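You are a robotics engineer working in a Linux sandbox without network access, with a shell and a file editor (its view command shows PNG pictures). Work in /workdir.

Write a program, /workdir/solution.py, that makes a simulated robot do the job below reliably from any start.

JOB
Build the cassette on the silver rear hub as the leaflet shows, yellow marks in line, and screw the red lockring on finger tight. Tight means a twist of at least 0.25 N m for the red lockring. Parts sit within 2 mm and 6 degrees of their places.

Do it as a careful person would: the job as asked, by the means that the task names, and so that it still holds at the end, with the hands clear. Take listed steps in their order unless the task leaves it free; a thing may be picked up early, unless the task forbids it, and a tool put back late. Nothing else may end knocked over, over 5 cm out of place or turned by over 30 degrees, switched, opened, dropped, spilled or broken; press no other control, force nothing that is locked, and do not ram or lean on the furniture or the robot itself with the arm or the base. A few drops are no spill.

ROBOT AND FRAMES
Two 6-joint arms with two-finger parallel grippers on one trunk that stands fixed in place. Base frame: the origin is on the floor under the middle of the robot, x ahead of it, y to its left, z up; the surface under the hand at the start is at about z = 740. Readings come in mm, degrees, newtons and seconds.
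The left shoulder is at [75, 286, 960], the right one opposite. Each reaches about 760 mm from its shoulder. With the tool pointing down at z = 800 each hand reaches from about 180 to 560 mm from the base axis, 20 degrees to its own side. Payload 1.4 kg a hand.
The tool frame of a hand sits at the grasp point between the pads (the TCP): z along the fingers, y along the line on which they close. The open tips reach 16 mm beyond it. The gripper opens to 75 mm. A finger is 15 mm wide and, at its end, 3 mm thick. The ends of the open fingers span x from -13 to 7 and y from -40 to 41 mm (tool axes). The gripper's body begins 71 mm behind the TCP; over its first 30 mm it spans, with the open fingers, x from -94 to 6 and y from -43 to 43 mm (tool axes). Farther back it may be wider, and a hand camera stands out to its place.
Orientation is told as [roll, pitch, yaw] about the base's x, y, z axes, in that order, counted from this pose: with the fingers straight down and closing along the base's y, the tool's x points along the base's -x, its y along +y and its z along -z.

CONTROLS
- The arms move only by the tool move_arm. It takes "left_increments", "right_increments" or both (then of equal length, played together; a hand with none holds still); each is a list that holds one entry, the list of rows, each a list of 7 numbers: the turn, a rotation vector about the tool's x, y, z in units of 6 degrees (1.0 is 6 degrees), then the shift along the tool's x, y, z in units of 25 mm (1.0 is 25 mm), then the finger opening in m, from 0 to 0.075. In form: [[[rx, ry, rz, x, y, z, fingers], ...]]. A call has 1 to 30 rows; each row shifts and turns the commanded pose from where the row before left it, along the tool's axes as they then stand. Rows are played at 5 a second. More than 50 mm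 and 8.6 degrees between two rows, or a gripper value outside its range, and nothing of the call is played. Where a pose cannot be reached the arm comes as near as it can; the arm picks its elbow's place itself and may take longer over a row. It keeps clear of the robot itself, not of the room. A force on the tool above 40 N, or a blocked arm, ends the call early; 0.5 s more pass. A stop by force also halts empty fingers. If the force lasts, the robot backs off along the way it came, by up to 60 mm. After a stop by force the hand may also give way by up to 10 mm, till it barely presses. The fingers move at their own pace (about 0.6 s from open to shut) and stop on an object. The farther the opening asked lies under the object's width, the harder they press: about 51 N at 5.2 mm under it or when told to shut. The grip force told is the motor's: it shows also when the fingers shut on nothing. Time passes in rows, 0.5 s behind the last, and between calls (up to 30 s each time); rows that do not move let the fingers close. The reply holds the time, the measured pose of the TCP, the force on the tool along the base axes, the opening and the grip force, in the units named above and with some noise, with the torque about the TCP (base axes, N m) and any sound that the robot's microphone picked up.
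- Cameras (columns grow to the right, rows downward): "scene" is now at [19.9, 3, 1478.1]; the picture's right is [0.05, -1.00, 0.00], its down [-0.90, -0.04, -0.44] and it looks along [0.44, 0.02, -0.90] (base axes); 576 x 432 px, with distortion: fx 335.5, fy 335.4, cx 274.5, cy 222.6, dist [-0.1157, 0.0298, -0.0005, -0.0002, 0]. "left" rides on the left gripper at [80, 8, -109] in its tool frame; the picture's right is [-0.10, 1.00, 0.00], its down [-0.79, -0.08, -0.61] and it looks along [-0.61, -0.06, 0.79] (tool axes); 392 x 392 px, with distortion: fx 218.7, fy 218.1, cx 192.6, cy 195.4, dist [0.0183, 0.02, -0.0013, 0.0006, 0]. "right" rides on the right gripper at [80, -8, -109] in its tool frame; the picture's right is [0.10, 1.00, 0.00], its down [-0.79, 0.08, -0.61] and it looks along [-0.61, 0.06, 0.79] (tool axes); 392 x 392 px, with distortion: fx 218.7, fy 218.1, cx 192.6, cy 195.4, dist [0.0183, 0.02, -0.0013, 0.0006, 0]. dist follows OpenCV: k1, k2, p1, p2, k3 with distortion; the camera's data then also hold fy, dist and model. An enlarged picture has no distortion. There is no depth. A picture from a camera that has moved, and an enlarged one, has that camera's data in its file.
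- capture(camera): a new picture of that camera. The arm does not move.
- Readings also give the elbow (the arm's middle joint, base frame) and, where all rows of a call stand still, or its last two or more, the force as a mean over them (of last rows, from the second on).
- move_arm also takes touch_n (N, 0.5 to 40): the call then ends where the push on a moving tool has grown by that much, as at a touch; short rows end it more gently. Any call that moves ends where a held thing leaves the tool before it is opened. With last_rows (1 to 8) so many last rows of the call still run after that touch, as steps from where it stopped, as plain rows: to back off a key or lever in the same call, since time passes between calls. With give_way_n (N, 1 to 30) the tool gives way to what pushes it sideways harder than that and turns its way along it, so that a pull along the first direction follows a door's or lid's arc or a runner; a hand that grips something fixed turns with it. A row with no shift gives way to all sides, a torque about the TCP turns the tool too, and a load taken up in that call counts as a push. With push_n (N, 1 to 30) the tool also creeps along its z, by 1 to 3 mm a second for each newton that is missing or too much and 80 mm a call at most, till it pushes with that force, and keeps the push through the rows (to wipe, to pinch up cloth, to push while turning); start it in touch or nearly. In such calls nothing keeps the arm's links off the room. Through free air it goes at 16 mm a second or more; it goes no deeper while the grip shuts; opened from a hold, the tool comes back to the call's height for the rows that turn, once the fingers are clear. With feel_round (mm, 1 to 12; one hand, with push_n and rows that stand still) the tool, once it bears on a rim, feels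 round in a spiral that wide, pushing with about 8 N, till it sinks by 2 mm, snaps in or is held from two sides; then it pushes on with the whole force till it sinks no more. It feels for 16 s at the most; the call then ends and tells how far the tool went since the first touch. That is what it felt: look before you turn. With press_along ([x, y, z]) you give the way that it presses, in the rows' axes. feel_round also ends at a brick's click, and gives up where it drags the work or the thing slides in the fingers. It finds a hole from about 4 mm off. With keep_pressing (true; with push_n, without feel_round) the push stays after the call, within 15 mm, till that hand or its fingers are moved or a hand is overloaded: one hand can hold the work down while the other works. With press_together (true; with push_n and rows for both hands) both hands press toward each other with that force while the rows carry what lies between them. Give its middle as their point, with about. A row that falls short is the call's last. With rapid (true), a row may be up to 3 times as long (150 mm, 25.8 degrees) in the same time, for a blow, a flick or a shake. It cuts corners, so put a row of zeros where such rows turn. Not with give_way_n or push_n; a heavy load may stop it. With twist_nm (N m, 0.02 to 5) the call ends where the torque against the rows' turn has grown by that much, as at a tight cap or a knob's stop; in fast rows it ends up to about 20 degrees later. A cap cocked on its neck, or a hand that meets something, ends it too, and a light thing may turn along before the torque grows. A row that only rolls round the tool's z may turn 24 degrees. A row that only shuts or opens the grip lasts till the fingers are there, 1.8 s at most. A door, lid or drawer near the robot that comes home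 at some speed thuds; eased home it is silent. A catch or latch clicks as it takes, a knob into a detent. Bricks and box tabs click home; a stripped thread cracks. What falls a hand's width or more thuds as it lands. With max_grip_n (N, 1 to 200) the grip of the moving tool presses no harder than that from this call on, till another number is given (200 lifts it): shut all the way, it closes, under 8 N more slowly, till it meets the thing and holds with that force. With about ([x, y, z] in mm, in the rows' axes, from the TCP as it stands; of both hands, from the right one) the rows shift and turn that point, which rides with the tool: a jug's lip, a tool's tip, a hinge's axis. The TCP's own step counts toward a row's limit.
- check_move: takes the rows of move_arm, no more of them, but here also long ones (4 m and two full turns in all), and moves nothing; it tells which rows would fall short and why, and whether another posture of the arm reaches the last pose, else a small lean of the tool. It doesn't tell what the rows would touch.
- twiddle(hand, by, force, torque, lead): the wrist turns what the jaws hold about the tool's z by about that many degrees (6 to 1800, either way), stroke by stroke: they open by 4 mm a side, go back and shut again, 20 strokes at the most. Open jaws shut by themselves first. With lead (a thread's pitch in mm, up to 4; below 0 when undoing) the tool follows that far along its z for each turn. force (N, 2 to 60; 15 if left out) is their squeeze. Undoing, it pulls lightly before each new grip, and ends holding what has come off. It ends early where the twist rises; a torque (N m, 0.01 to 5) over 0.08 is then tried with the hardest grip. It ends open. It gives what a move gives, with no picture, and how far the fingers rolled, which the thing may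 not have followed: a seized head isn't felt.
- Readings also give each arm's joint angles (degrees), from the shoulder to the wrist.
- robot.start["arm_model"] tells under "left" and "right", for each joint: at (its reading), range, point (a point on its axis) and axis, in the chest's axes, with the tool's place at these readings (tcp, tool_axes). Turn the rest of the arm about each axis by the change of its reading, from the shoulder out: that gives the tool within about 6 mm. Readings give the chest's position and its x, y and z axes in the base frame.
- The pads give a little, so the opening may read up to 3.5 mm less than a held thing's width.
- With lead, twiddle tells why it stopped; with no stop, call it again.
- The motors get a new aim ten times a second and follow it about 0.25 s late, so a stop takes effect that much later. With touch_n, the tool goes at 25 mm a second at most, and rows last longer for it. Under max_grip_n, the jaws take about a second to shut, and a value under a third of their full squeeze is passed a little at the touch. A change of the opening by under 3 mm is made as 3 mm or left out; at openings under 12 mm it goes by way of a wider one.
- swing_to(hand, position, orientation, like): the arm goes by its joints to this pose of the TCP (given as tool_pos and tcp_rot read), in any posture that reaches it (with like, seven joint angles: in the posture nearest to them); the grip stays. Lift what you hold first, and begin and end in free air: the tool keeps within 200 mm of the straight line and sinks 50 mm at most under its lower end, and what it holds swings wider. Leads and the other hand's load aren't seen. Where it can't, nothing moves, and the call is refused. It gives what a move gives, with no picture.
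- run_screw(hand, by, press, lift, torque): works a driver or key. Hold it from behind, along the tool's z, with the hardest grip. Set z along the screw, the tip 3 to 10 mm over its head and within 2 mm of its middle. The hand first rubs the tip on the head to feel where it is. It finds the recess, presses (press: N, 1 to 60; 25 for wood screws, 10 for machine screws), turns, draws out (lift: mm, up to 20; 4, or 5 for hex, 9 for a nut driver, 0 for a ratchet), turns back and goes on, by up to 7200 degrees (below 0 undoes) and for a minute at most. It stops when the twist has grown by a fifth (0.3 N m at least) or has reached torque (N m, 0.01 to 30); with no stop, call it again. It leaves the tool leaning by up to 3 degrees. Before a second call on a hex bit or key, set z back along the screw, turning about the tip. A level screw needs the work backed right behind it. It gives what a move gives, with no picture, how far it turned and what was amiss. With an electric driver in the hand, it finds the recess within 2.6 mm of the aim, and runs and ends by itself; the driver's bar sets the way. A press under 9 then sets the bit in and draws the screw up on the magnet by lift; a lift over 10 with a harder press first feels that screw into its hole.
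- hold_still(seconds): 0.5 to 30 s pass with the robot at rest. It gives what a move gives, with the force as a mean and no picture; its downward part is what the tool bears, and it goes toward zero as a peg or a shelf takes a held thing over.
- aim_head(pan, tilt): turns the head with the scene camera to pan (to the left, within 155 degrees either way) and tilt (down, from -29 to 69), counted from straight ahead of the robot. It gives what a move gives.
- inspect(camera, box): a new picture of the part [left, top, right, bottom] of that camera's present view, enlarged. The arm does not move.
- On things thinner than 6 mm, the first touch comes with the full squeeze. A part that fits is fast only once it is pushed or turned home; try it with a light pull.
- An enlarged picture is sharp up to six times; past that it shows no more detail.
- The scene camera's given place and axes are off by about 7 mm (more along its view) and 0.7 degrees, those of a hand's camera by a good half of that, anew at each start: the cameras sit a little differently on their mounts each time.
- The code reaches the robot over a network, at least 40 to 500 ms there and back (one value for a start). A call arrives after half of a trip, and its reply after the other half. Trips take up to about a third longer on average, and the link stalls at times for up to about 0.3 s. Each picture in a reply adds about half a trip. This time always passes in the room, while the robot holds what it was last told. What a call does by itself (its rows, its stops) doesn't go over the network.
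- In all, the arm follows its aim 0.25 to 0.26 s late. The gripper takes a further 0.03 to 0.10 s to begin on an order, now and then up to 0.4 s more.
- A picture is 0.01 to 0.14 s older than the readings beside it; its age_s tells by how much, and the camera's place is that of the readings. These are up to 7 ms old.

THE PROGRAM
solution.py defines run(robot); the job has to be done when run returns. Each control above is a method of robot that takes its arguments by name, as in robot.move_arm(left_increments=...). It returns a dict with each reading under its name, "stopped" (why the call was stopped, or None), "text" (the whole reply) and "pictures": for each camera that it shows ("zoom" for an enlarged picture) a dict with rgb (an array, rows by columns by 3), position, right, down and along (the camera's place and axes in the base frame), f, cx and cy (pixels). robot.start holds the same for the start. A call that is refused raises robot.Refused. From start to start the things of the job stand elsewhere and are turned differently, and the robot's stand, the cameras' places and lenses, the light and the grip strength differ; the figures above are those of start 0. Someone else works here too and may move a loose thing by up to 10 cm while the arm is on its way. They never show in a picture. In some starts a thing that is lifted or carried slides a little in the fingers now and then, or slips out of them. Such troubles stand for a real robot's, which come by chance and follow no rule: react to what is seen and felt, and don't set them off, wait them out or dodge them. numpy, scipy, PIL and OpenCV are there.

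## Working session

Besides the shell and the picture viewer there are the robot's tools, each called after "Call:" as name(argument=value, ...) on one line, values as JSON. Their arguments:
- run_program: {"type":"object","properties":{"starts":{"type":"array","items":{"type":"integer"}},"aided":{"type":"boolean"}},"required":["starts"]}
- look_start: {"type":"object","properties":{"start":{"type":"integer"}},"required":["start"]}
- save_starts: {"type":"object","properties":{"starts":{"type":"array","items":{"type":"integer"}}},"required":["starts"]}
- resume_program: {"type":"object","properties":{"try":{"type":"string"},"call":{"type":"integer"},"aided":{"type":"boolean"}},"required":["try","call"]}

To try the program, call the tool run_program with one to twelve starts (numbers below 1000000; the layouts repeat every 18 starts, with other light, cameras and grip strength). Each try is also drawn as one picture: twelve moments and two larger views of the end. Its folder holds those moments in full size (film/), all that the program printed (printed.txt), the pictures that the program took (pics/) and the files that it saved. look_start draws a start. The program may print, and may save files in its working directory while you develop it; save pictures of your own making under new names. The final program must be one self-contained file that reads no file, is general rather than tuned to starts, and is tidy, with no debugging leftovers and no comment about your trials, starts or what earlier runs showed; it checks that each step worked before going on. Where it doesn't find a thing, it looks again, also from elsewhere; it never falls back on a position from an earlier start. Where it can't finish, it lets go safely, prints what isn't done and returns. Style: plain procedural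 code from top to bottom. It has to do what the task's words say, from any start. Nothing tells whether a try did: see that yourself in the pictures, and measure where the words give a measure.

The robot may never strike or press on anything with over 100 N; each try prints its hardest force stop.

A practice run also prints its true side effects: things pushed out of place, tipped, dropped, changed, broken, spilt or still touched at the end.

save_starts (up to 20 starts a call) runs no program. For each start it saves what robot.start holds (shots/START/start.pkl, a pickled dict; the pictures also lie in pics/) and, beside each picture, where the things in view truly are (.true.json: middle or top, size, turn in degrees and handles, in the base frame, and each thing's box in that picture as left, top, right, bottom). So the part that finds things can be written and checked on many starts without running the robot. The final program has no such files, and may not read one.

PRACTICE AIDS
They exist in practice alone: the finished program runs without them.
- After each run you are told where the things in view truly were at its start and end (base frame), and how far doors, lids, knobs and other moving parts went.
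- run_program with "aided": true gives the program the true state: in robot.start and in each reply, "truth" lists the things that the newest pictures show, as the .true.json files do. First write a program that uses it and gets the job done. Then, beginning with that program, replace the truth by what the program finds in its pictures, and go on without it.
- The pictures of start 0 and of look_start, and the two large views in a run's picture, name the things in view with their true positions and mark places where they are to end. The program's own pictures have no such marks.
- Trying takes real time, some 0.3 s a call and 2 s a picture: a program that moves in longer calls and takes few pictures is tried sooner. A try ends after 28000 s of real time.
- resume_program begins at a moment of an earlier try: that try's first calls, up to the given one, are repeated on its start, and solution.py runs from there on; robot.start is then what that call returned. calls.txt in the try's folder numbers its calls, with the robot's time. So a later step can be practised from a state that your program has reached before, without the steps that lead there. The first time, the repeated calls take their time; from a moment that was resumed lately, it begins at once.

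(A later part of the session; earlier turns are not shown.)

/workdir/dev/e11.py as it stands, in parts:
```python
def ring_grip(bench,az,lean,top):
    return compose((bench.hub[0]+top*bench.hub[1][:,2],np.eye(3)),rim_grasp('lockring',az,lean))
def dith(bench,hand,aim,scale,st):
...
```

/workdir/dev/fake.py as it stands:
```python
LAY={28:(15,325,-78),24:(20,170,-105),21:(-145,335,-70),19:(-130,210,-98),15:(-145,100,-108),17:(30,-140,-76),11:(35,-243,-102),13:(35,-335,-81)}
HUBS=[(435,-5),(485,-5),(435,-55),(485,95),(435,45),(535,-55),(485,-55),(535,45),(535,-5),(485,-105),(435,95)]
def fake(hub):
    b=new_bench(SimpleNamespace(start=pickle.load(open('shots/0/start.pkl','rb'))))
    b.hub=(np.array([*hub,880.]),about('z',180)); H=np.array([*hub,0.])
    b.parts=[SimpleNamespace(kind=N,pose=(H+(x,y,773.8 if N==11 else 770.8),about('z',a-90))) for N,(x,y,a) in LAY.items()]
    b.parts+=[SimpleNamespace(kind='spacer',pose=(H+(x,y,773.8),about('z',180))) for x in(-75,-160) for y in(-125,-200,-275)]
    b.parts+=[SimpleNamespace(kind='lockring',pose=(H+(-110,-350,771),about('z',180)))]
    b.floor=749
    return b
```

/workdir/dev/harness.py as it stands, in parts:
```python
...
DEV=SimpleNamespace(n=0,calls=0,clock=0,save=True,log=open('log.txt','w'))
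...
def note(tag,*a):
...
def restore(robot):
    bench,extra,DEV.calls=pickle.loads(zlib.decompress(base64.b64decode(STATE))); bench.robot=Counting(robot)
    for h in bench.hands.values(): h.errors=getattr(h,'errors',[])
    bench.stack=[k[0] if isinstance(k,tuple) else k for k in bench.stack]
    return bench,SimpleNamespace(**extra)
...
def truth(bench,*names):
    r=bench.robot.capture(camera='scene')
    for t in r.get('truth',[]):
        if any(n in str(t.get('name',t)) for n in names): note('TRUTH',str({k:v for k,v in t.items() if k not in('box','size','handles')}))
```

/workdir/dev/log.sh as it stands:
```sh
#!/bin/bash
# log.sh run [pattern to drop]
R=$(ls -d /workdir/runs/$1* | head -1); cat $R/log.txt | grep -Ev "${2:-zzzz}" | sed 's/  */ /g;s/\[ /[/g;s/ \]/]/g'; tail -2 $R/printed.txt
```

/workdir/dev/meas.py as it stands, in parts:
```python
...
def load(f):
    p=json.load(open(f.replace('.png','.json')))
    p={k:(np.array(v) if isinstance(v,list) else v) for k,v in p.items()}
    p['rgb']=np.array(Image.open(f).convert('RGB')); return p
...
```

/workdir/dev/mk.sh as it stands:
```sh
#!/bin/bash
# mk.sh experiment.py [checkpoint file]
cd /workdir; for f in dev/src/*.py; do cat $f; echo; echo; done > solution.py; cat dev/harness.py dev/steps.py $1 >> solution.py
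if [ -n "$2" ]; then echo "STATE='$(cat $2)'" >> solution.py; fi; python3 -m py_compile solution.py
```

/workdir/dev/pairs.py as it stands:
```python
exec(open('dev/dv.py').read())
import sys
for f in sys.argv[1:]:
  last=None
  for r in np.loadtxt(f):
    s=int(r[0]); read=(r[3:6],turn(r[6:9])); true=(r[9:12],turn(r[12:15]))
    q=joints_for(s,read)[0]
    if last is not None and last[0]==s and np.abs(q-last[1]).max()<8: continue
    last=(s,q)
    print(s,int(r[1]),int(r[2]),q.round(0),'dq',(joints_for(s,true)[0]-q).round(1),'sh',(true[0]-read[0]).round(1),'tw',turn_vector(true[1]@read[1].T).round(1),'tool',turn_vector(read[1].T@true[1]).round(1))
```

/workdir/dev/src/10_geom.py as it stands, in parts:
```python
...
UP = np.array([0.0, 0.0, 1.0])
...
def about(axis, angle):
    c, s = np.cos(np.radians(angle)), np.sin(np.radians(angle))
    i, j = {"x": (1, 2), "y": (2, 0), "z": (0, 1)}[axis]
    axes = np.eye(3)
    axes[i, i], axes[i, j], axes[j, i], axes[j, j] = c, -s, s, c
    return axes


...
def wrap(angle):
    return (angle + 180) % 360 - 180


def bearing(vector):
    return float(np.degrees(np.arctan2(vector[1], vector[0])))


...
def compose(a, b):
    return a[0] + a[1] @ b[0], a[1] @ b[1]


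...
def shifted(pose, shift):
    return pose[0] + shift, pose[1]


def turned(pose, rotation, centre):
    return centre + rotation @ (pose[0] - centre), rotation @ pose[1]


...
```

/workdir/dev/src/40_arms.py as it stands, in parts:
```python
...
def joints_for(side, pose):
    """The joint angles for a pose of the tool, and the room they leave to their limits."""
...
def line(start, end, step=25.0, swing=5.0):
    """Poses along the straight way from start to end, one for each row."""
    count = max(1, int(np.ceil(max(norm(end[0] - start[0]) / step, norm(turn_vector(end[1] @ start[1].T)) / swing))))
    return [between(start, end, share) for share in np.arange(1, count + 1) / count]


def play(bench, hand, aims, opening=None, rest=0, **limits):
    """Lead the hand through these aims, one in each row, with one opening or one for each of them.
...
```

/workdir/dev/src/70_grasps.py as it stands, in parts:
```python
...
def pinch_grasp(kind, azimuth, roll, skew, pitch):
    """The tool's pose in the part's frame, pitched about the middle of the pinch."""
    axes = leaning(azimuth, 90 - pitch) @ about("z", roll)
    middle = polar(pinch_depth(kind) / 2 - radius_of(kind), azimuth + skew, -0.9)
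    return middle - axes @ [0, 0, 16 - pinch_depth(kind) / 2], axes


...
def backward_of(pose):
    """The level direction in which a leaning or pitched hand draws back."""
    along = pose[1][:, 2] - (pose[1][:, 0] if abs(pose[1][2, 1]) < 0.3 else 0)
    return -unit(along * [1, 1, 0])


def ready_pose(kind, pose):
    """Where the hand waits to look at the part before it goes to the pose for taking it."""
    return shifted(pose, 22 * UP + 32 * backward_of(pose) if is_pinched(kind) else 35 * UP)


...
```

```bash
cd /workdir; python3 dev/pairs.py runs/016_start1/pairs.txt runs/017_start1/pairs.txt runs/019_start1/pairs.txt runs/021_start1/pairs.txt runs/023_start1/pairs.txt | sed 's/  */ /g;s/\[ /[/g;s/ \]/]/g;s/\. / /g;s/\.\]/]/g' | cut -d't' -f1,2 | head -70
```

```text
-1 0 118 [7 14 83 63 54 -99] dq [-0.3 -1 2.4 -1.7 -2.2 3.5] sh [-6 3.4 -3.3] tw [2.8 2.2 -2.1] 
1 0 122 [39 35 146 -57 121 -69] dq [-7.7 11.2 11.1 -32.7 -16.2 -12.1] sh [-11 25 -10] tw [-1.6 -5.7 -11.8] 
1 0 124 [43 36 131 -31 132 -56] dq [-3.8 4.5 16.6 -35.4 -10.5 -14.7] sh [-14 24.2 -11] tw [-1.6 -5.6 -11.8] 
1 0 130 [40 45 124 -34 130 -59] dq [-2.9 3.6 14.8 -31.6 -10.2 -13.6] sh [-13.7 16 -8.1] tw [-1.5 -5.6 -12] 
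1 1 138 [60 57 77 -5 171 -54] dq [-0.9 -0.1 3 -5 0 -1.8] sh [2.7 10.1 -7.9] tw [-0.1 -0.3 0.7] 
1 1 141 [61 57 100 -63 163 -87] dq [-0.8 0.7 1.3 -3.1 -0 -1] sh [1.9 9.5 -5.2] tw [-0 -0.4 0.7] 
1 0 157 [-2 42 84 58 23 90] dq [-1 -1.5 2.8 -1.2 1.1 -1] sh [-6 7.5 -3.9] tw [1.1 -0.8 0.5] 
-1 0 160 [34 9 134 12 94 0] dq [-0.4 1.9 0.9 -2.8 -2.2 3] sh [-2.9 5.8 -11.1] tw [2.8 1.7 -2.1] 
-1 0 166 [35 15 139 1 94 1] dq [-0.4 2.4 0.6 -3.2 -2.1 2.9] sh [-2.6 5.9 -11.4] tw [2.8 1.5 -2.1] 
-1 1 171 [36 44 55 56 94 2] dq [-0.1 1.8 -1.3 0.7 -0.9 2.7] sh [-1.5 4.2 -9.6] tw [1 2 -2.2] 
-1 1 174 [36 42 64 49 93 3] dq [-0.7 1.1 -0.2 0.8 -2.3 2.7] sh [-4 0.4 -8.8] tw [1.7 3.1 -2.2] 
1 0 157 [-2 43 84 58 23 90] dq [-0.9 -1.4 2.7 -1.2 1.1 -1] sh [-6 7.1 -4.1] tw [1.1 -0.8 0.4] 
-1 0 160 [35 9 134 12 98 10] dq [0 1.9 1.2 -3.4 -1.5 3.1] sh [-2.8 6.4 -12.1] tw [2.5 1 -2.1] 
-1 0 166 [36 15 138 3 98 11] dq [-0.2 2.4 0.6 -3.2 -1.9 3] sh [-2.7 6.5 -11.7] tw [2.8 1.3 -2.1] 
-1 1 172 [36 45 54 58 98 11] dq [-0.6 -0.5 2.4 -1.9 -2.9 3.1] sh [-3.3 4 -7.4] tw [3.4 2 -2.2] 
-1 1 180 [37 44 63 48 99 12] dq [-0.5 -0 1.7 -1.5 -3 3.1] sh [-4.1 4.6 -8] tw [3.4 2.2 -2.1] 
-1 0 199 [3 44 89 44 26 97] dq [-0.3 -0.3 2.3 -2.5 -2 3.6] sh [-0.9 -1.6 -0.5] tw [2 2.8 -1.7] 
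1 0 203 [-48 55 97 72 31 -48] dq [-1.2 1.8 -1.2 0.1 0.7 -2.9] sh [-3.4 7.1 -9.9] tw [1 -1.6 -0.4] 
1 0 213 [-44 56 105 57 28 -40] dq [-1.4 1.8 -1.3 0.7 0.7 -3.4] sh [-3.9 7.6 -8.7] tw [0.9 -1.6 -0.3] 
1 1 220 [11 56 100 -68 17 94] dq [-0.5 -1 3.2 -1.5 0.1 -0.9] sh [-7.9 5.5 -3.3] tw [0.2 -0.3 0.6] 
1 0 237 [-2 47 81 59 21 89] dq [-0.7 -0.4 2.4 -0.8 0.3 -2.2] sh [-7 5.1 -7.1] tw [0.2 -0.8 -0.1] 
-1 0 240 [16 16 122 17 90 -7] dq [-0.2 0.4 2.1 -3.2 -2 3.1] sh [-3.7 6.3 -8.6] tw [3.2 0.2 -2.1] 
-1 0 244 [16 22 125 9 90 -7] dq [-0.2 0.9 1.4 -2.7 -2.1 3] sh [-3.3 6.2 -8.4] tw [3.1 0.5 -2.1] 
-1 1 250 [37 45 54 57 99 12] dq [-0.6 -0 1.4 -1.1 -2.9 3.3] sh [-3.4 4 -7.4] tw [3.2 2.3 -2.4] 
-1 1 254 [37 41 66 46 100 12] dq [-0.4 -0.1 1.7 -1.4 -2.8 3.2] sh [-4.6 4.7 -7.5] tw [3.3 2.1 -2] 
-1 0 277 [4 43 93 37 25 100] dq [-0.4 0.2 2.3 -3 -2.8 3.6] sh [-1.5 -2.2 -1.5] tw [2.8 3 -1.5] 
-1 0 276 [4 44 93 37 25 100] dq [-0.3 -0 2.1 -3 -1.9 3.9] sh [-0.6 -1.5 -1.9] tw [1.9 2.9 -1.6] 
1 0 279 [-19 61 82 80 30 -46] dq [-1 0.1 1.3 -1.7 0.8 -2.1] sh [-4.5 6.3 -9] tw [0.6 -2 -0.3] 
1 0 289 [-15 62 90 65 27 -39] dq [-1.2 0.4 0.9 -1.2 0.8 -2.4] sh [-4.2 7.4 -8.6] tw [0.5 -2 -0.2] 
1 1 302 [11 57 97 -63 17 90] dq [-0.5 -0.6 2.5 -1 -0.3 -1.4] sh [-6.7 5.4 -5.4] tw [0.3 -0.5 0.2] 
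1 0 319 [-2 43 85 58 22 91] dq [-0.7 -0 1.8 -0.8 0.5 -1.9] sh [-4.7 4.8 -8.1] tw [0.5 -0.8 -0.1] 
-1 0 322 [20 1 140 15 88 -12] dq [-0.4 1 1.8 -3.4 -2.3 2.9] sh [-3.3 6.4 -9.1] tw [3.2 0.7 -2.1] 
-1 0 326 [20 7 145 4 88 -12] dq [-0.3 1.7 1.2 -3.4 -2.1 3] sh [-2.8 6.4 -8.9] tw [3.1 0.7 -2.1] 
-1 1 332 [36 44 57 55 94 2] dq [-0.6 0.3 1.4 -1.4 -2.5 3.2] sh [-2.6 4 -8.8] tw [2.9 2.2 -2.4] 
-1 1 345 [36 45 65 45 95 2] dq [-0.4 0.1 1.9 -2 -2.5 3.3] sh [-4 4.9 -9] tw [3.1 1.9 -2.3] 
1 0 353 [-2 43 84 58 22 91] dq [-0.8 0.1 1.7 -0.6 0.4 -2.1] sh [-4.6 5.8 -8.5] tw [0.3 -0.7 -0] 
-1 0 356 [19 38 86 31 82 -27] dq [-0 -0.2 2.4 -2.8 -1.9 3.4] sh [-5.5 6.3 -7.7] tw [2.9 0.9 -2.3] 
-1 0 362 [17 42 94 22 81 -28] dq [-0.3 0.3 1.8 -2.6 -2 3.3] sh [-4.7 4.5 -7.6] tw [2.9 0.9 -2.5] 
-1 1 372 [36 43 58 54 94 1] dq [-0.5 0.4 1.5 -1.6 -2.6 3.2] sh [-2.5 4.6 -9.8] tw [2.9 2.2 -2.4] 
-1 1 401 [36 44 67 44 95 1] dq [-0.5 0.1 1.9 -2.1 -2.7 3.1] sh [-3.7 4.2 -9.6] tw [3.2 2.1 -2.2] 
1 0 409 [-2 43 84 58 22 91] dq [-0.7 -0.3 2.6 -2 0.4 -1.4] sh [-5 5.4 -9.5] tw [0.4 -1 0.2] 
-1 0 412 [3 15 124 19 81 -28] dq [-0.1 0.2 2.1 -3 -2.2 3.1] sh [-3.6 7.7 -7.5] tw [3.2 -0 -2.1] 
-1 0 416 [2 20 127 11 80 -29] dq [-0.3 0.8 1.4 -2.6 -2.2 2.9] sh [-3.1 6.5 -7.5] tw [3.1 0.2 -2.1] 
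-1 1 422 [36 44 56 55 94 2] dq [-0.7 0.3 1.5 -1.6 -2.8 3.1] sh [-1.9 4 -9.5] tw [3.1 2.3 -2.3] 
-1 1 440 [36 44 65 45 94 3] dq [-0.4 0.2 1.7 -2 -2.3 3.3] sh [-3.4 5 -9.4] tw [3 2 -2.3] 
-1 0 458 [-2 42 85 58 25 86] dq [-0.4 0.3 2.1 -3 -2.3 3.6] sh [2.3 -1.8 -3.9] tw [2.3 2.5 -2] 
1 0 462 [34 14 124 19 83 -11] dq [-0.4 -1.2 3.3 -3.1 0.5 -0.4] sh [-2.6 7 -4.9] tw [-0.1 -1.3 0.3] 
1 0 466 [35 20 129 8 84 -12] dq [-0.4 -0.9 3.2 -3.5 0.4 -0.4] sh [-3 6.8 -4.6] tw [-0.2 -1.3 0.2] 
1 1 472 [35 47 52 58 91 5] dq [-0.3 -2.1 5.4 -3.6 0.4 -0.2] sh [-1.9 5.5 -7.1] tw [0.2 -0.5 0.3] 
1 1 480 [36 46 61 49 93 5] dq [-0.3 -1.4 4.1 -2.9 0 -0.3] sh [-2.2 4.9 -7.6] tw [0 -0.2 0] 
1 0 494 [-1 44 85 58 23 91] dq [-0.6 -0 2 -1 0.5 -1.8] sh [-5.1 4.7 -8.9] tw [0.5 -0.7 -0.1] 
-1 0 497 [3 -3 143 18 81 -28] dq [-0.3 0.3 2 -3.1 -2.5 3] sh [-3.3 7.7 -6.9] tw [3.4 -0 -2.1] 
-1 0 501 [3 4 148 6 81 -28] dq [-0.2 1 1.5 -3.2 -2.2 3] sh [-3 7.4 -6.8] tw [3.1 0.1 -2.1] 
-1 1 509 [36 43 57 54 94 2] dq [-0.6 -0.4 2.7 -2.5 -2.6 3.2] sh [-2.8 4 -8.8] tw [3.2 1.9 -2.4] 
-1 1 521 [36 43 65 46 95 2] dq [-0.4 0.9 0.4 -0.6 -2.2 3.5] sh [-3.3 4.8 -9.2] tw [2.6 2.4 -2.5] 
1 0 533 [-2 43 85 58 23 91] dq [-0.5 -1.2 4.4 -4.4 0.3 0.1] sh [-6.8 3.8 -10.2] tw [0.3 -1 0.5] 
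-1 0 536 [-6 36 90 33 75 -42] dq [-0.3 -0.6 3 -3.2 -2.5 3.3] sh [-4.3 7 -6.7] tw [3.4 -0.3 -2.4] 
-1 1 546 [36 42 59 52 94 1] dq [-0.5 -0.2 2.2 -2.1 -2.5 3.3] sh [-2.9 4.1 -8.5] tw [3.1 2 -2.4] 
1 0 576 [-2 43 85 58 22 91] dq [-0.8 -0.5 3.3 -2.4 0.1 -1.3] sh [-6.3 5.8 -9.3] tw [0.1 -0.9 0.3] 
-1 0 579 [-2 43 79 51 54 -81] dq [-0.3 0.1 2.3 -2.9 -2.3 3.1] sh [-3 4.6 -7.1] tw [2.6 1.2 -2.5] 
-1 0 583 [-2 46 85 42 53 -81] dq [-0.5 0.3 2 -3.1 -2.1 3.3] sh [-2.7 2.5 -6.9] tw [2.5 1.1 -2.8] 
-1 1 589 [28 44 57 60 56 -60] dq [-0.6 -0.3 2.3 -2.1 -2.6 3.1] sh [-3.8 1.3 -5.3] tw [2.1 3 -2.2] 
-1 1 593 [28 42 67 49 58 -59] dq [-0.6 0.4 1.2 -1.4 -2.7 3.1] sh [-4.1 1.8 -5.8] tw [2.2 3.3 -2] 
1 0 629 [-2 43 85 57 22 91] dq [-0.9 -0.2 2 -0.9 0.7 -1.6] sh [-4.6 6.5 -7.9] tw [0.6 -0.6 0.2] 
-1 0 632 [-12 10 129 22 75 -43] dq [-0.2 0.5 1.8 -2.6 -2.2 2.8] sh [-2.3 7.3 -7.3] tw [3 -0.2 -2.1] 
-1 0 636 [-12 16 133 13 76 -43] dq [-0.6 0.9 1.9 -3.5 -2.7 2.6] sh [-2 6.9 -8.3] tw [3.3 -0.8 -2.1] 
-1 1 644 [36 43 56 55 93 1] dq [-0.6 0.5 1 -1.1 -2.8 3.1] sh [-2 4.3 -9.1] tw [3 2.5 -2.2] 
-1 0 671 [31 51 43 71 66 -63] dq [-0.2 -0.1 2.1 -2.1 -2.2 3.5] sh [-4.3 4.5 -7.3] tw [1.8 2.7 -2.7] 
-1 0 870 [31 50 51 65 66 -64] dq [-0.4 0.4 1.4 -1.7 -2.6 3.2] sh [-3.7 3.5 -7.8] tw [2.1 2.9 -2.6] 
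```

```bash
cd /workdir; cat > dev/t1.py <<'E'
exec(open('dev/dv.py').read()); exec(open('dev/fake.py').read())
np.set_printoptions(precision=0,suppress=True,linewidth=200)
for hub in [(435,95),(435,45),(485,95)]:
  b=fake(hub)
  for kind in (28,24,21,19):
    part=[p for p in b.parts if p.kind==kind][0]; res=[]
    for az,roll,skew in product(range(0,360,4),(90,-90),(0,-25,25,-45,45)):
        hold=pinch_grasp(kind,az,roll,skew,0); at=compose(b.hub,hold)
        r=lambda p:joints_for(1,p)[1]
        rooms=[r(shifted(at,30*UP)),r(at),r(shifted(at,-10*UP)),r(shifted(at,-20*UP)),r(shifted(at,-10*UP+25*backward_of(at)))]
        if min(rooms[:3])<-3: continue
        take=max(min(r(t),r(ready_pose(kind,t)),r(shifted(t,60*UP))) for t in [compose(part.pose,pinch_grasp(kind,az,roll,skew,p)) for p in (22,28,34,40)])
        res.append((min(min(rooms[:3]),take),az,roll,skew,np.array(rooms),take,joints_for(1,at)[0]))
    res.sort(key=lambda x:-x[0])
    for x in res[:2]: print(hub,kind,round(x[0],1),*x[1:5],round(x[5]),x[6])
    x=max(res,key=lambda x:x[4][:3].min()); print('   best at hub',*x[1:5],round(x[5]),x[6])
E
python3 dev/t1.py; python3 -c "
import pickle;s=pickle.load(open('/workdir/shots/0/start.pkl','rb'));print([j['range'] for j in s['arm_model']['left']['joints']] if 'joints' in s['arm_model']['left'] else s['arm_model']['left'])"
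```

```text
(435, 95) 28 5.5 200 90 45 [8. 7. 6. 4. 5.] 27 [ 60.  55. 116. -81. 170. -90.]
(435, 95) 28 4.9 204 90 45 [5. 5. 5. 5. 2.] 31 [ 59.  56. 112. -78. 173. -90.]
   best at hub 100 -90 -45 [6. 6. 6. 6. 3.] -11 [ -2.  56. 113. -79.   8.  90.]
(435, 95) 24 5.8 204 90 45 [6. 6. 6. 6. 2.] 23 [ 58.  56. 113. -79. 172. -90.]
(435, 95) 24 4.8 204 90 25 [5. 5. 5. 4. 1.] 20 [ 59.  55. 117. -82. 173. -90.]
   best at hub 100 -90 -45 [7. 7. 7. 5. 4.] -14 [ -1.  55. 115. -80.   9.  90.]
(435, 95) 21 5.9 100 -90 -45 [8. 7. 6. 5. 4.] 21 [ -0.  55. 116. -81.  10.  90.]
(435, 95) 21 4.1 96 -90 -45 [4. 4. 4. 4. 1.] 17 [  0.  56. 112. -78.   6.  90.]
   best at hub 204 90 45 [6. 6. 6. 6. 3.] 3 [ 58.  55. 114. -80. 172. -90.]
(435, 95) 19 5.6 100 -90 -45 [8. 7. 6. 4. 4.] 23 [ -0.  55. 116. -81.  10.  90.]
(435, 95) 19 4.1 96 -90 -45 [4. 4. 4. 4. 1.] 19 [  0.  56. 112. -78.   6.  90.]
   best at hub 204 90 45 [6. 6. 6. 5. 3.] 2 [ 58.  55. 115. -80. 172. -90.]
(435, 45) 28 8.8 196 90 45 [9. 9. 9. 9. 6.] 27 [ 63.  58. 108. -76. 169. -90.]
(435, 45) 28 8.1 192 90 45 [13.  9.  8.  7.  7.] 23 [ 63.  56. 113. -79. 165. -90.]
   best at hub 96 -90 -45 [9. 9. 9. 9. 6.] 6 [  5.  57. 109. -76.  11.  90.]
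(435, 45) 24 9.7 196 90 45 [10. 10. 10.  9.  6.] 24 [ 62.  57. 109. -77. 168. -90.]
(435, 45) 24 7.6 196 90 25 [9. 9. 8. 6. 6.] 21 [ 63.  56. 113. -79. 169. -90.]
   best at hub 96 -90 -45 [10. 10. 10.  9.  7.] -7 [  6.  57. 110. -77.  12.  90.]
(435, 45) 21 9.3 96 -90 -45 [11. 11.  9.  8.  7.] 28 [  7.  57. 111. -77.  13.  90.]
(435, 45) 21 7.1 92 -90 -45 [7. 7. 7. 7. 4.] 24 [  7.  58. 107. -75.   9.  90.]
   best at hub 196 90 45 [10. 10. 10.  8.  7.] 4 [ 62.  57. 110. -77. 168. -90.]
(435, 45) 19 9.0 96 -90 -45 [11. 10.  9.  8.  8.] 29 [  7.  56. 111. -78.  13.  90.]
(435, 45) 19 7.1 92 -90 -45 [7. 7. 7. 7. 4.] 25 [  7.  58. 107. -75.   9.  90.]
   best at hub 196 90 45 [10. 10.  9.  8.  7.] 6 [ 62.  57. 111. -78. 168. -90.]
(485, 95) 28 10.9 200 90 45 [14. 12. 11. 10. 10.] 39 [ 54.  57. 108. -76. 164. -90.]
(485, 95) 28 10.4 204 90 45 [10. 10. 10. 10.  7.] 43 [ 54.  59. 104. -73. 168. -90.]
   best at hub 108 -90 -45 [14. 12. 11. 10. 10.] -4 [ -2.  58. 108. -76.  16.  90.]
(485, 95) 24 11.3 204 90 45 [11. 11. 11. 11.  8.] 33 [ 53.  59. 105. -74. 167. -90.]
(485, 95) 24 10.5 204 90 25 [11. 11. 10.  9.  7.] 30 [ 53.  57. 109. -76. 167. -90.]
   best at hub 204 90 45 [11. 11. 11. 11.  8.] 33 [ 53.  59. 105. -74. 167. -90.]
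(485, 95) 21 11.9 204 90 45 [12. 12. 12. 11.  9.] 13 [ 52.  58. 106. -74. 166. -90.]
(485, 95) 21 11.4 104 -90 -45 [11. 11. 11. 11.  8.] 26 [ -1.  58. 106. -74.  13.  90.]
   best at hub 204 90 45 [12. 12. 12. 11.  9.] 13 [ 52.  58. 106. -74. 166. -90.]
(485, 95) 19 11.5 104 -90 -45 [11. 11. 11. 11.  8.] 23 [ -1.  58. 106. -74.  13.  90.]
(485, 95) 19 10.4 104 -90 -25 [11. 11. 10.  9.  8.] 22 [ -1.  57. 109. -76.  13.  90.]
   best at hub 204 90 45 [12. 12. 12. 11.  9.] 6 [ 52.  58. 107. -75. 166. -90.]
{'at': [42.39, 13.85, 0.0, 87.34, 78.81, 89.7, 42.49], 'range': [[-148.0, 173.0], [-88.0, 118.0], [0.0, 0.0], [2.0, 175.0], [-88.0, 88.0], [2.0, 178.0], [-118.0, 118.0]], 'point': [[60.0, 300.0, -40.9], [74.8, 286.5, 0.0], [74.8, 286.5, 0.0], [121.4, 243.9, 256.3], [307.5, 74.0, 267.6], [336.7, 47.4, 193.6], [307.4, 73.9, 158.3]], 'axis': [[0.0, 0.0, -1.0], [0.6742, 0.7385, 0.0], [0.0, 0.0, 0.0], [0.6742, 0.7385, 0.0], [0.6742, 0.7385, 0.0], [0.7385, -0.6742, -0.0001], [0.0036, 0.0039, 1.0]], 'slides': [False, False, False, False, False, False, False], 'tcp': [263.0, 73.3, 27.5], 'tool_axes': [[-1.0, -0.0017, 0.0036], [-0.0017, 1.0, -0.0039], [-0.0036, -0.0039, -1.0]]}
```

```bash
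cd /workdir
cat > dev/e12.py <<'E'
def run(robot):
    bench,x=restore(robot); hand=x.hand
    for tw in (.15,.25,.35,.45,.45,.6,.6,.8,1.0):
        start=hand.aim; centre=bench.hub[0]-hand.shift; a0=bearing(hand.read[1][:,2])
        aims=[turned(start,hand.twist.T@about('z',-a)@hand.twist,centre) for a in np.arange(1.5,31,1.5)]
        st=play(bench,hand,aims,rest=1,twist_nm=tw)
        note('tw',tw,wrap(bearing(hand.read[1][:,2])-a0),hand.force,hand.torque*100,hand.width,DEV.last['text'][:200].replace('\n',' '),DEV.last.get('sound'))
        truth(bench,'lockring','hub')
        if not st: break
    play(bench,hand,[],58.,rest=3)
    play(bench,hand,line(hand.aim,shifted(hand.aim,40*UP),10),rest=1)
E
dev/mk.sh dev/e12.py runs/023_start1/cp_tight.txt
```

```text
(no output)
```

Call:
resume_program(try="023_start1", call=976, aided=true)

```text
start 1: the program ran to its end; ended at 1593 s after 20 calls; force stops 0; side effects: none; picture: runs/025_start1/film.png
truly, at the start (base frame, mm): twenty-eight-tooth sprocket middle [500.0, 320.0, 770.0], turned -78.0 degrees; black spacer ring middle [325.0, -130.0, 772.0], turned -90.0 degrees; twenty-four-tooth sprocket middle [505.0, 165.0, 770.0], turned -105.0 degrees; black spacer ring middle [325.0, -205.0, 772.0], turned -90.0 degrees; twenty-one-tooth sprocket middle [340.0, 330.0, 770.0], turned -70.0 degrees; black spacer ring middle [325.0, -280.0, 772.0], turned -90.0 degrees; nineteen-tooth sprocket middle [355.0, 205.0, 770.0], turned -98.0 degrees; black spacer ring middle [410.0, -130.0, 772.0], turned -90.0 degrees; seventeen-tooth sprocket middle [515.0, -145.0, 770.0], turned -76.0 degrees; black spacer ring middle [410.0, -205.0, 772.0], turned -90.0 degrees; fifteen-tooth sprocket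 middle [340.0, 95.0, 770.0], turned -108.0 degrees; black spacer ring middle [410.0, -280.0, 772.0], turned -90.0 degrees; thirteen-tooth sprocket middle [520.0, -340.0, 770.0], turned -81.0 degrees; eleven-tooth sprocket middle [520.0, -248.0, 771.0], turned -102.0 degrees; red lockring middle [375.0, -355.0, 766.0], turned -90.0 degrees; cassette job board middle [425.0, -5.0, 756.0], turned -90.0 degrees
truly, at the end (base frame, mm): twenty-eight-tooth sprocket middle [485.0, -5.0, 848.0], turned -91.0 degrees; twenty-four-tooth sprocket middle [485.0, -5.0, 853.0], turned -91.0 degrees; twenty-one-tooth sprocket middle [485.0, -5.0, 857.0], turned -91.0 degrees; nineteen-tooth sprocket middle [485.0, -5.0, 862.0], turned -91.0 degrees; seventeen-tooth sprocket middle [485.0, -5.0, 867.0], turned -91.0 degrees; fifteen-tooth sprocket middle [485.0, -5.0, 871.0], turned -91.0 degrees; thirteen-tooth sprocket middle [485.0, -5.0, 876.0], turned -91.0 degrees; eleven-tooth sprocket middle [485.0, -5.0, 879.0], turned -91.0 degrees; red lockring middle [485.0, -5.0, 881.0], turned -141.0 degrees; silver rear hub middle [485.0, -5.0, 819.0], turned -91.0 degrees; cassette job board middle [425.0, -5.0, 756.0], turned -90.0 degrees; cassette leaflet middle [735.0, 24.0, 873.0], turned -89.0 degrees
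```

```bash
cd /workdir; dev/log.sh 025 'CHECKP|hub hand|STOPPED' | sed "s/'name': //;s/'tilt'.*//;s/clock.* None//;s/'centre'//" | cut -c1-250 | tail -45
```

```text
[977 1569s] tw 0.15 -0.18 [-0.3 0. -0.1] [2. 18. 8.] 37.20 
[978 1569s] TRUTH {'red lockring', : [485.0, -5.0, 881.0], 'yaw': -101.0, 
[978 1569s] TRUTH {'silver rear hub', : [485.0, -5.0, 819.0], 'yaw': -90.0, 
[979 1570s] tw 0.25 -0.38 [-2.1 -0.8 0.9] [-2. 10. -2.] 37.20 
[980 1570s] TRUTH {'red lockring', : [485.0, -5.0, 881.0], 'yaw': -102.0, 
[980 1570s] TRUTH {'silver rear hub', : [485.0, -5.0, 819.0], 'yaw': -90.0, 
[981 1571s] tw 0.35 -0.65 [-1.1 -0.6 -0.1] [1. 24. -4.] 37.10 
[982 1571s] TRUTH {'red lockring', : [485.0, -5.0, 881.0], 'yaw': -102.0, 
[982 1571s] TRUTH {'silver rear hub', : [485.0, -5.0, 819.0], 'yaw': -90.0, 
[983 1572s] tw 0.45 -1.03 [-1.6 -0.2 -0.1] [-4. 11. -5.] 37.10 
[984 1572s] TRUTH {'red lockring', : [485.0, -5.0, 881.0], 'yaw': -103.0, 
[984 1572s] TRUTH {'silver rear hub', : [485.0, -5.0, 819.0], 'yaw': -90.0, 
[985 1574s] tw 0.45 -0.75 [0.1 -0.5 0.3] [2. 14. 4.] 37.10 
[986 1574s] TRUTH {'red lockring', : [485.0, -5.0, 881.0], 'yaw': -104.0, 
[986 1574s] TRUTH {'silver rear hub', : [485.0, -5.0, 819.0], 'yaw': -90.0, 
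[987 1576s] tw 0.60 -2.36 [0.3 -0.1 1.] [-3. 19. 9.] 37.10 
[988 1576s] TRUTH {'red lockring', : [485.0, -5.0, 881.0], 'yaw': -106.0, 
[988 1576s] TRUTH {'silver rear hub', : [485.0, -5.0, 819.0], 'yaw': -90.0, 
[989 1578s] tw 0.60 -4.41 [0.2 -0.6 -0.5] [0. 28. 5.] 37.10 
[990 1578s] TRUTH {'red lockring', : [485.0, -5.0, 881.0], 'yaw': -110.0, 
[990 1578s] TRUTH {'silver rear hub', : [485.0, -5.0, 819.0], 'yaw': -90.0, 
[991 1585s] tw 0.80 -23.95 [0.5 -0.6 -0.9] [1. 17. 10.] 37.10 
[992 1585s] TRUTH {'red lockring', : [485.0, -5.0, 881.0], 'yaw': -132.0, 
[992 1585s] TRUTH {'silver rear hub', : [485.0, -5.0, 819.0], 'yaw': -90.0, 
[993 1589s] tw 1.00 -10.87 [0.2 -1. -0.3] [7. 10. 15.] 37.20 
[994 1589s] TRUTH {'red lockring', : [485.0, -5.0, 881.0], 'yaw': -141.0, 
[994 1589s] TRUTH {'silver rear hub', : [485.0, -5.0, 819.0], 'yaw': -91.0, 
```

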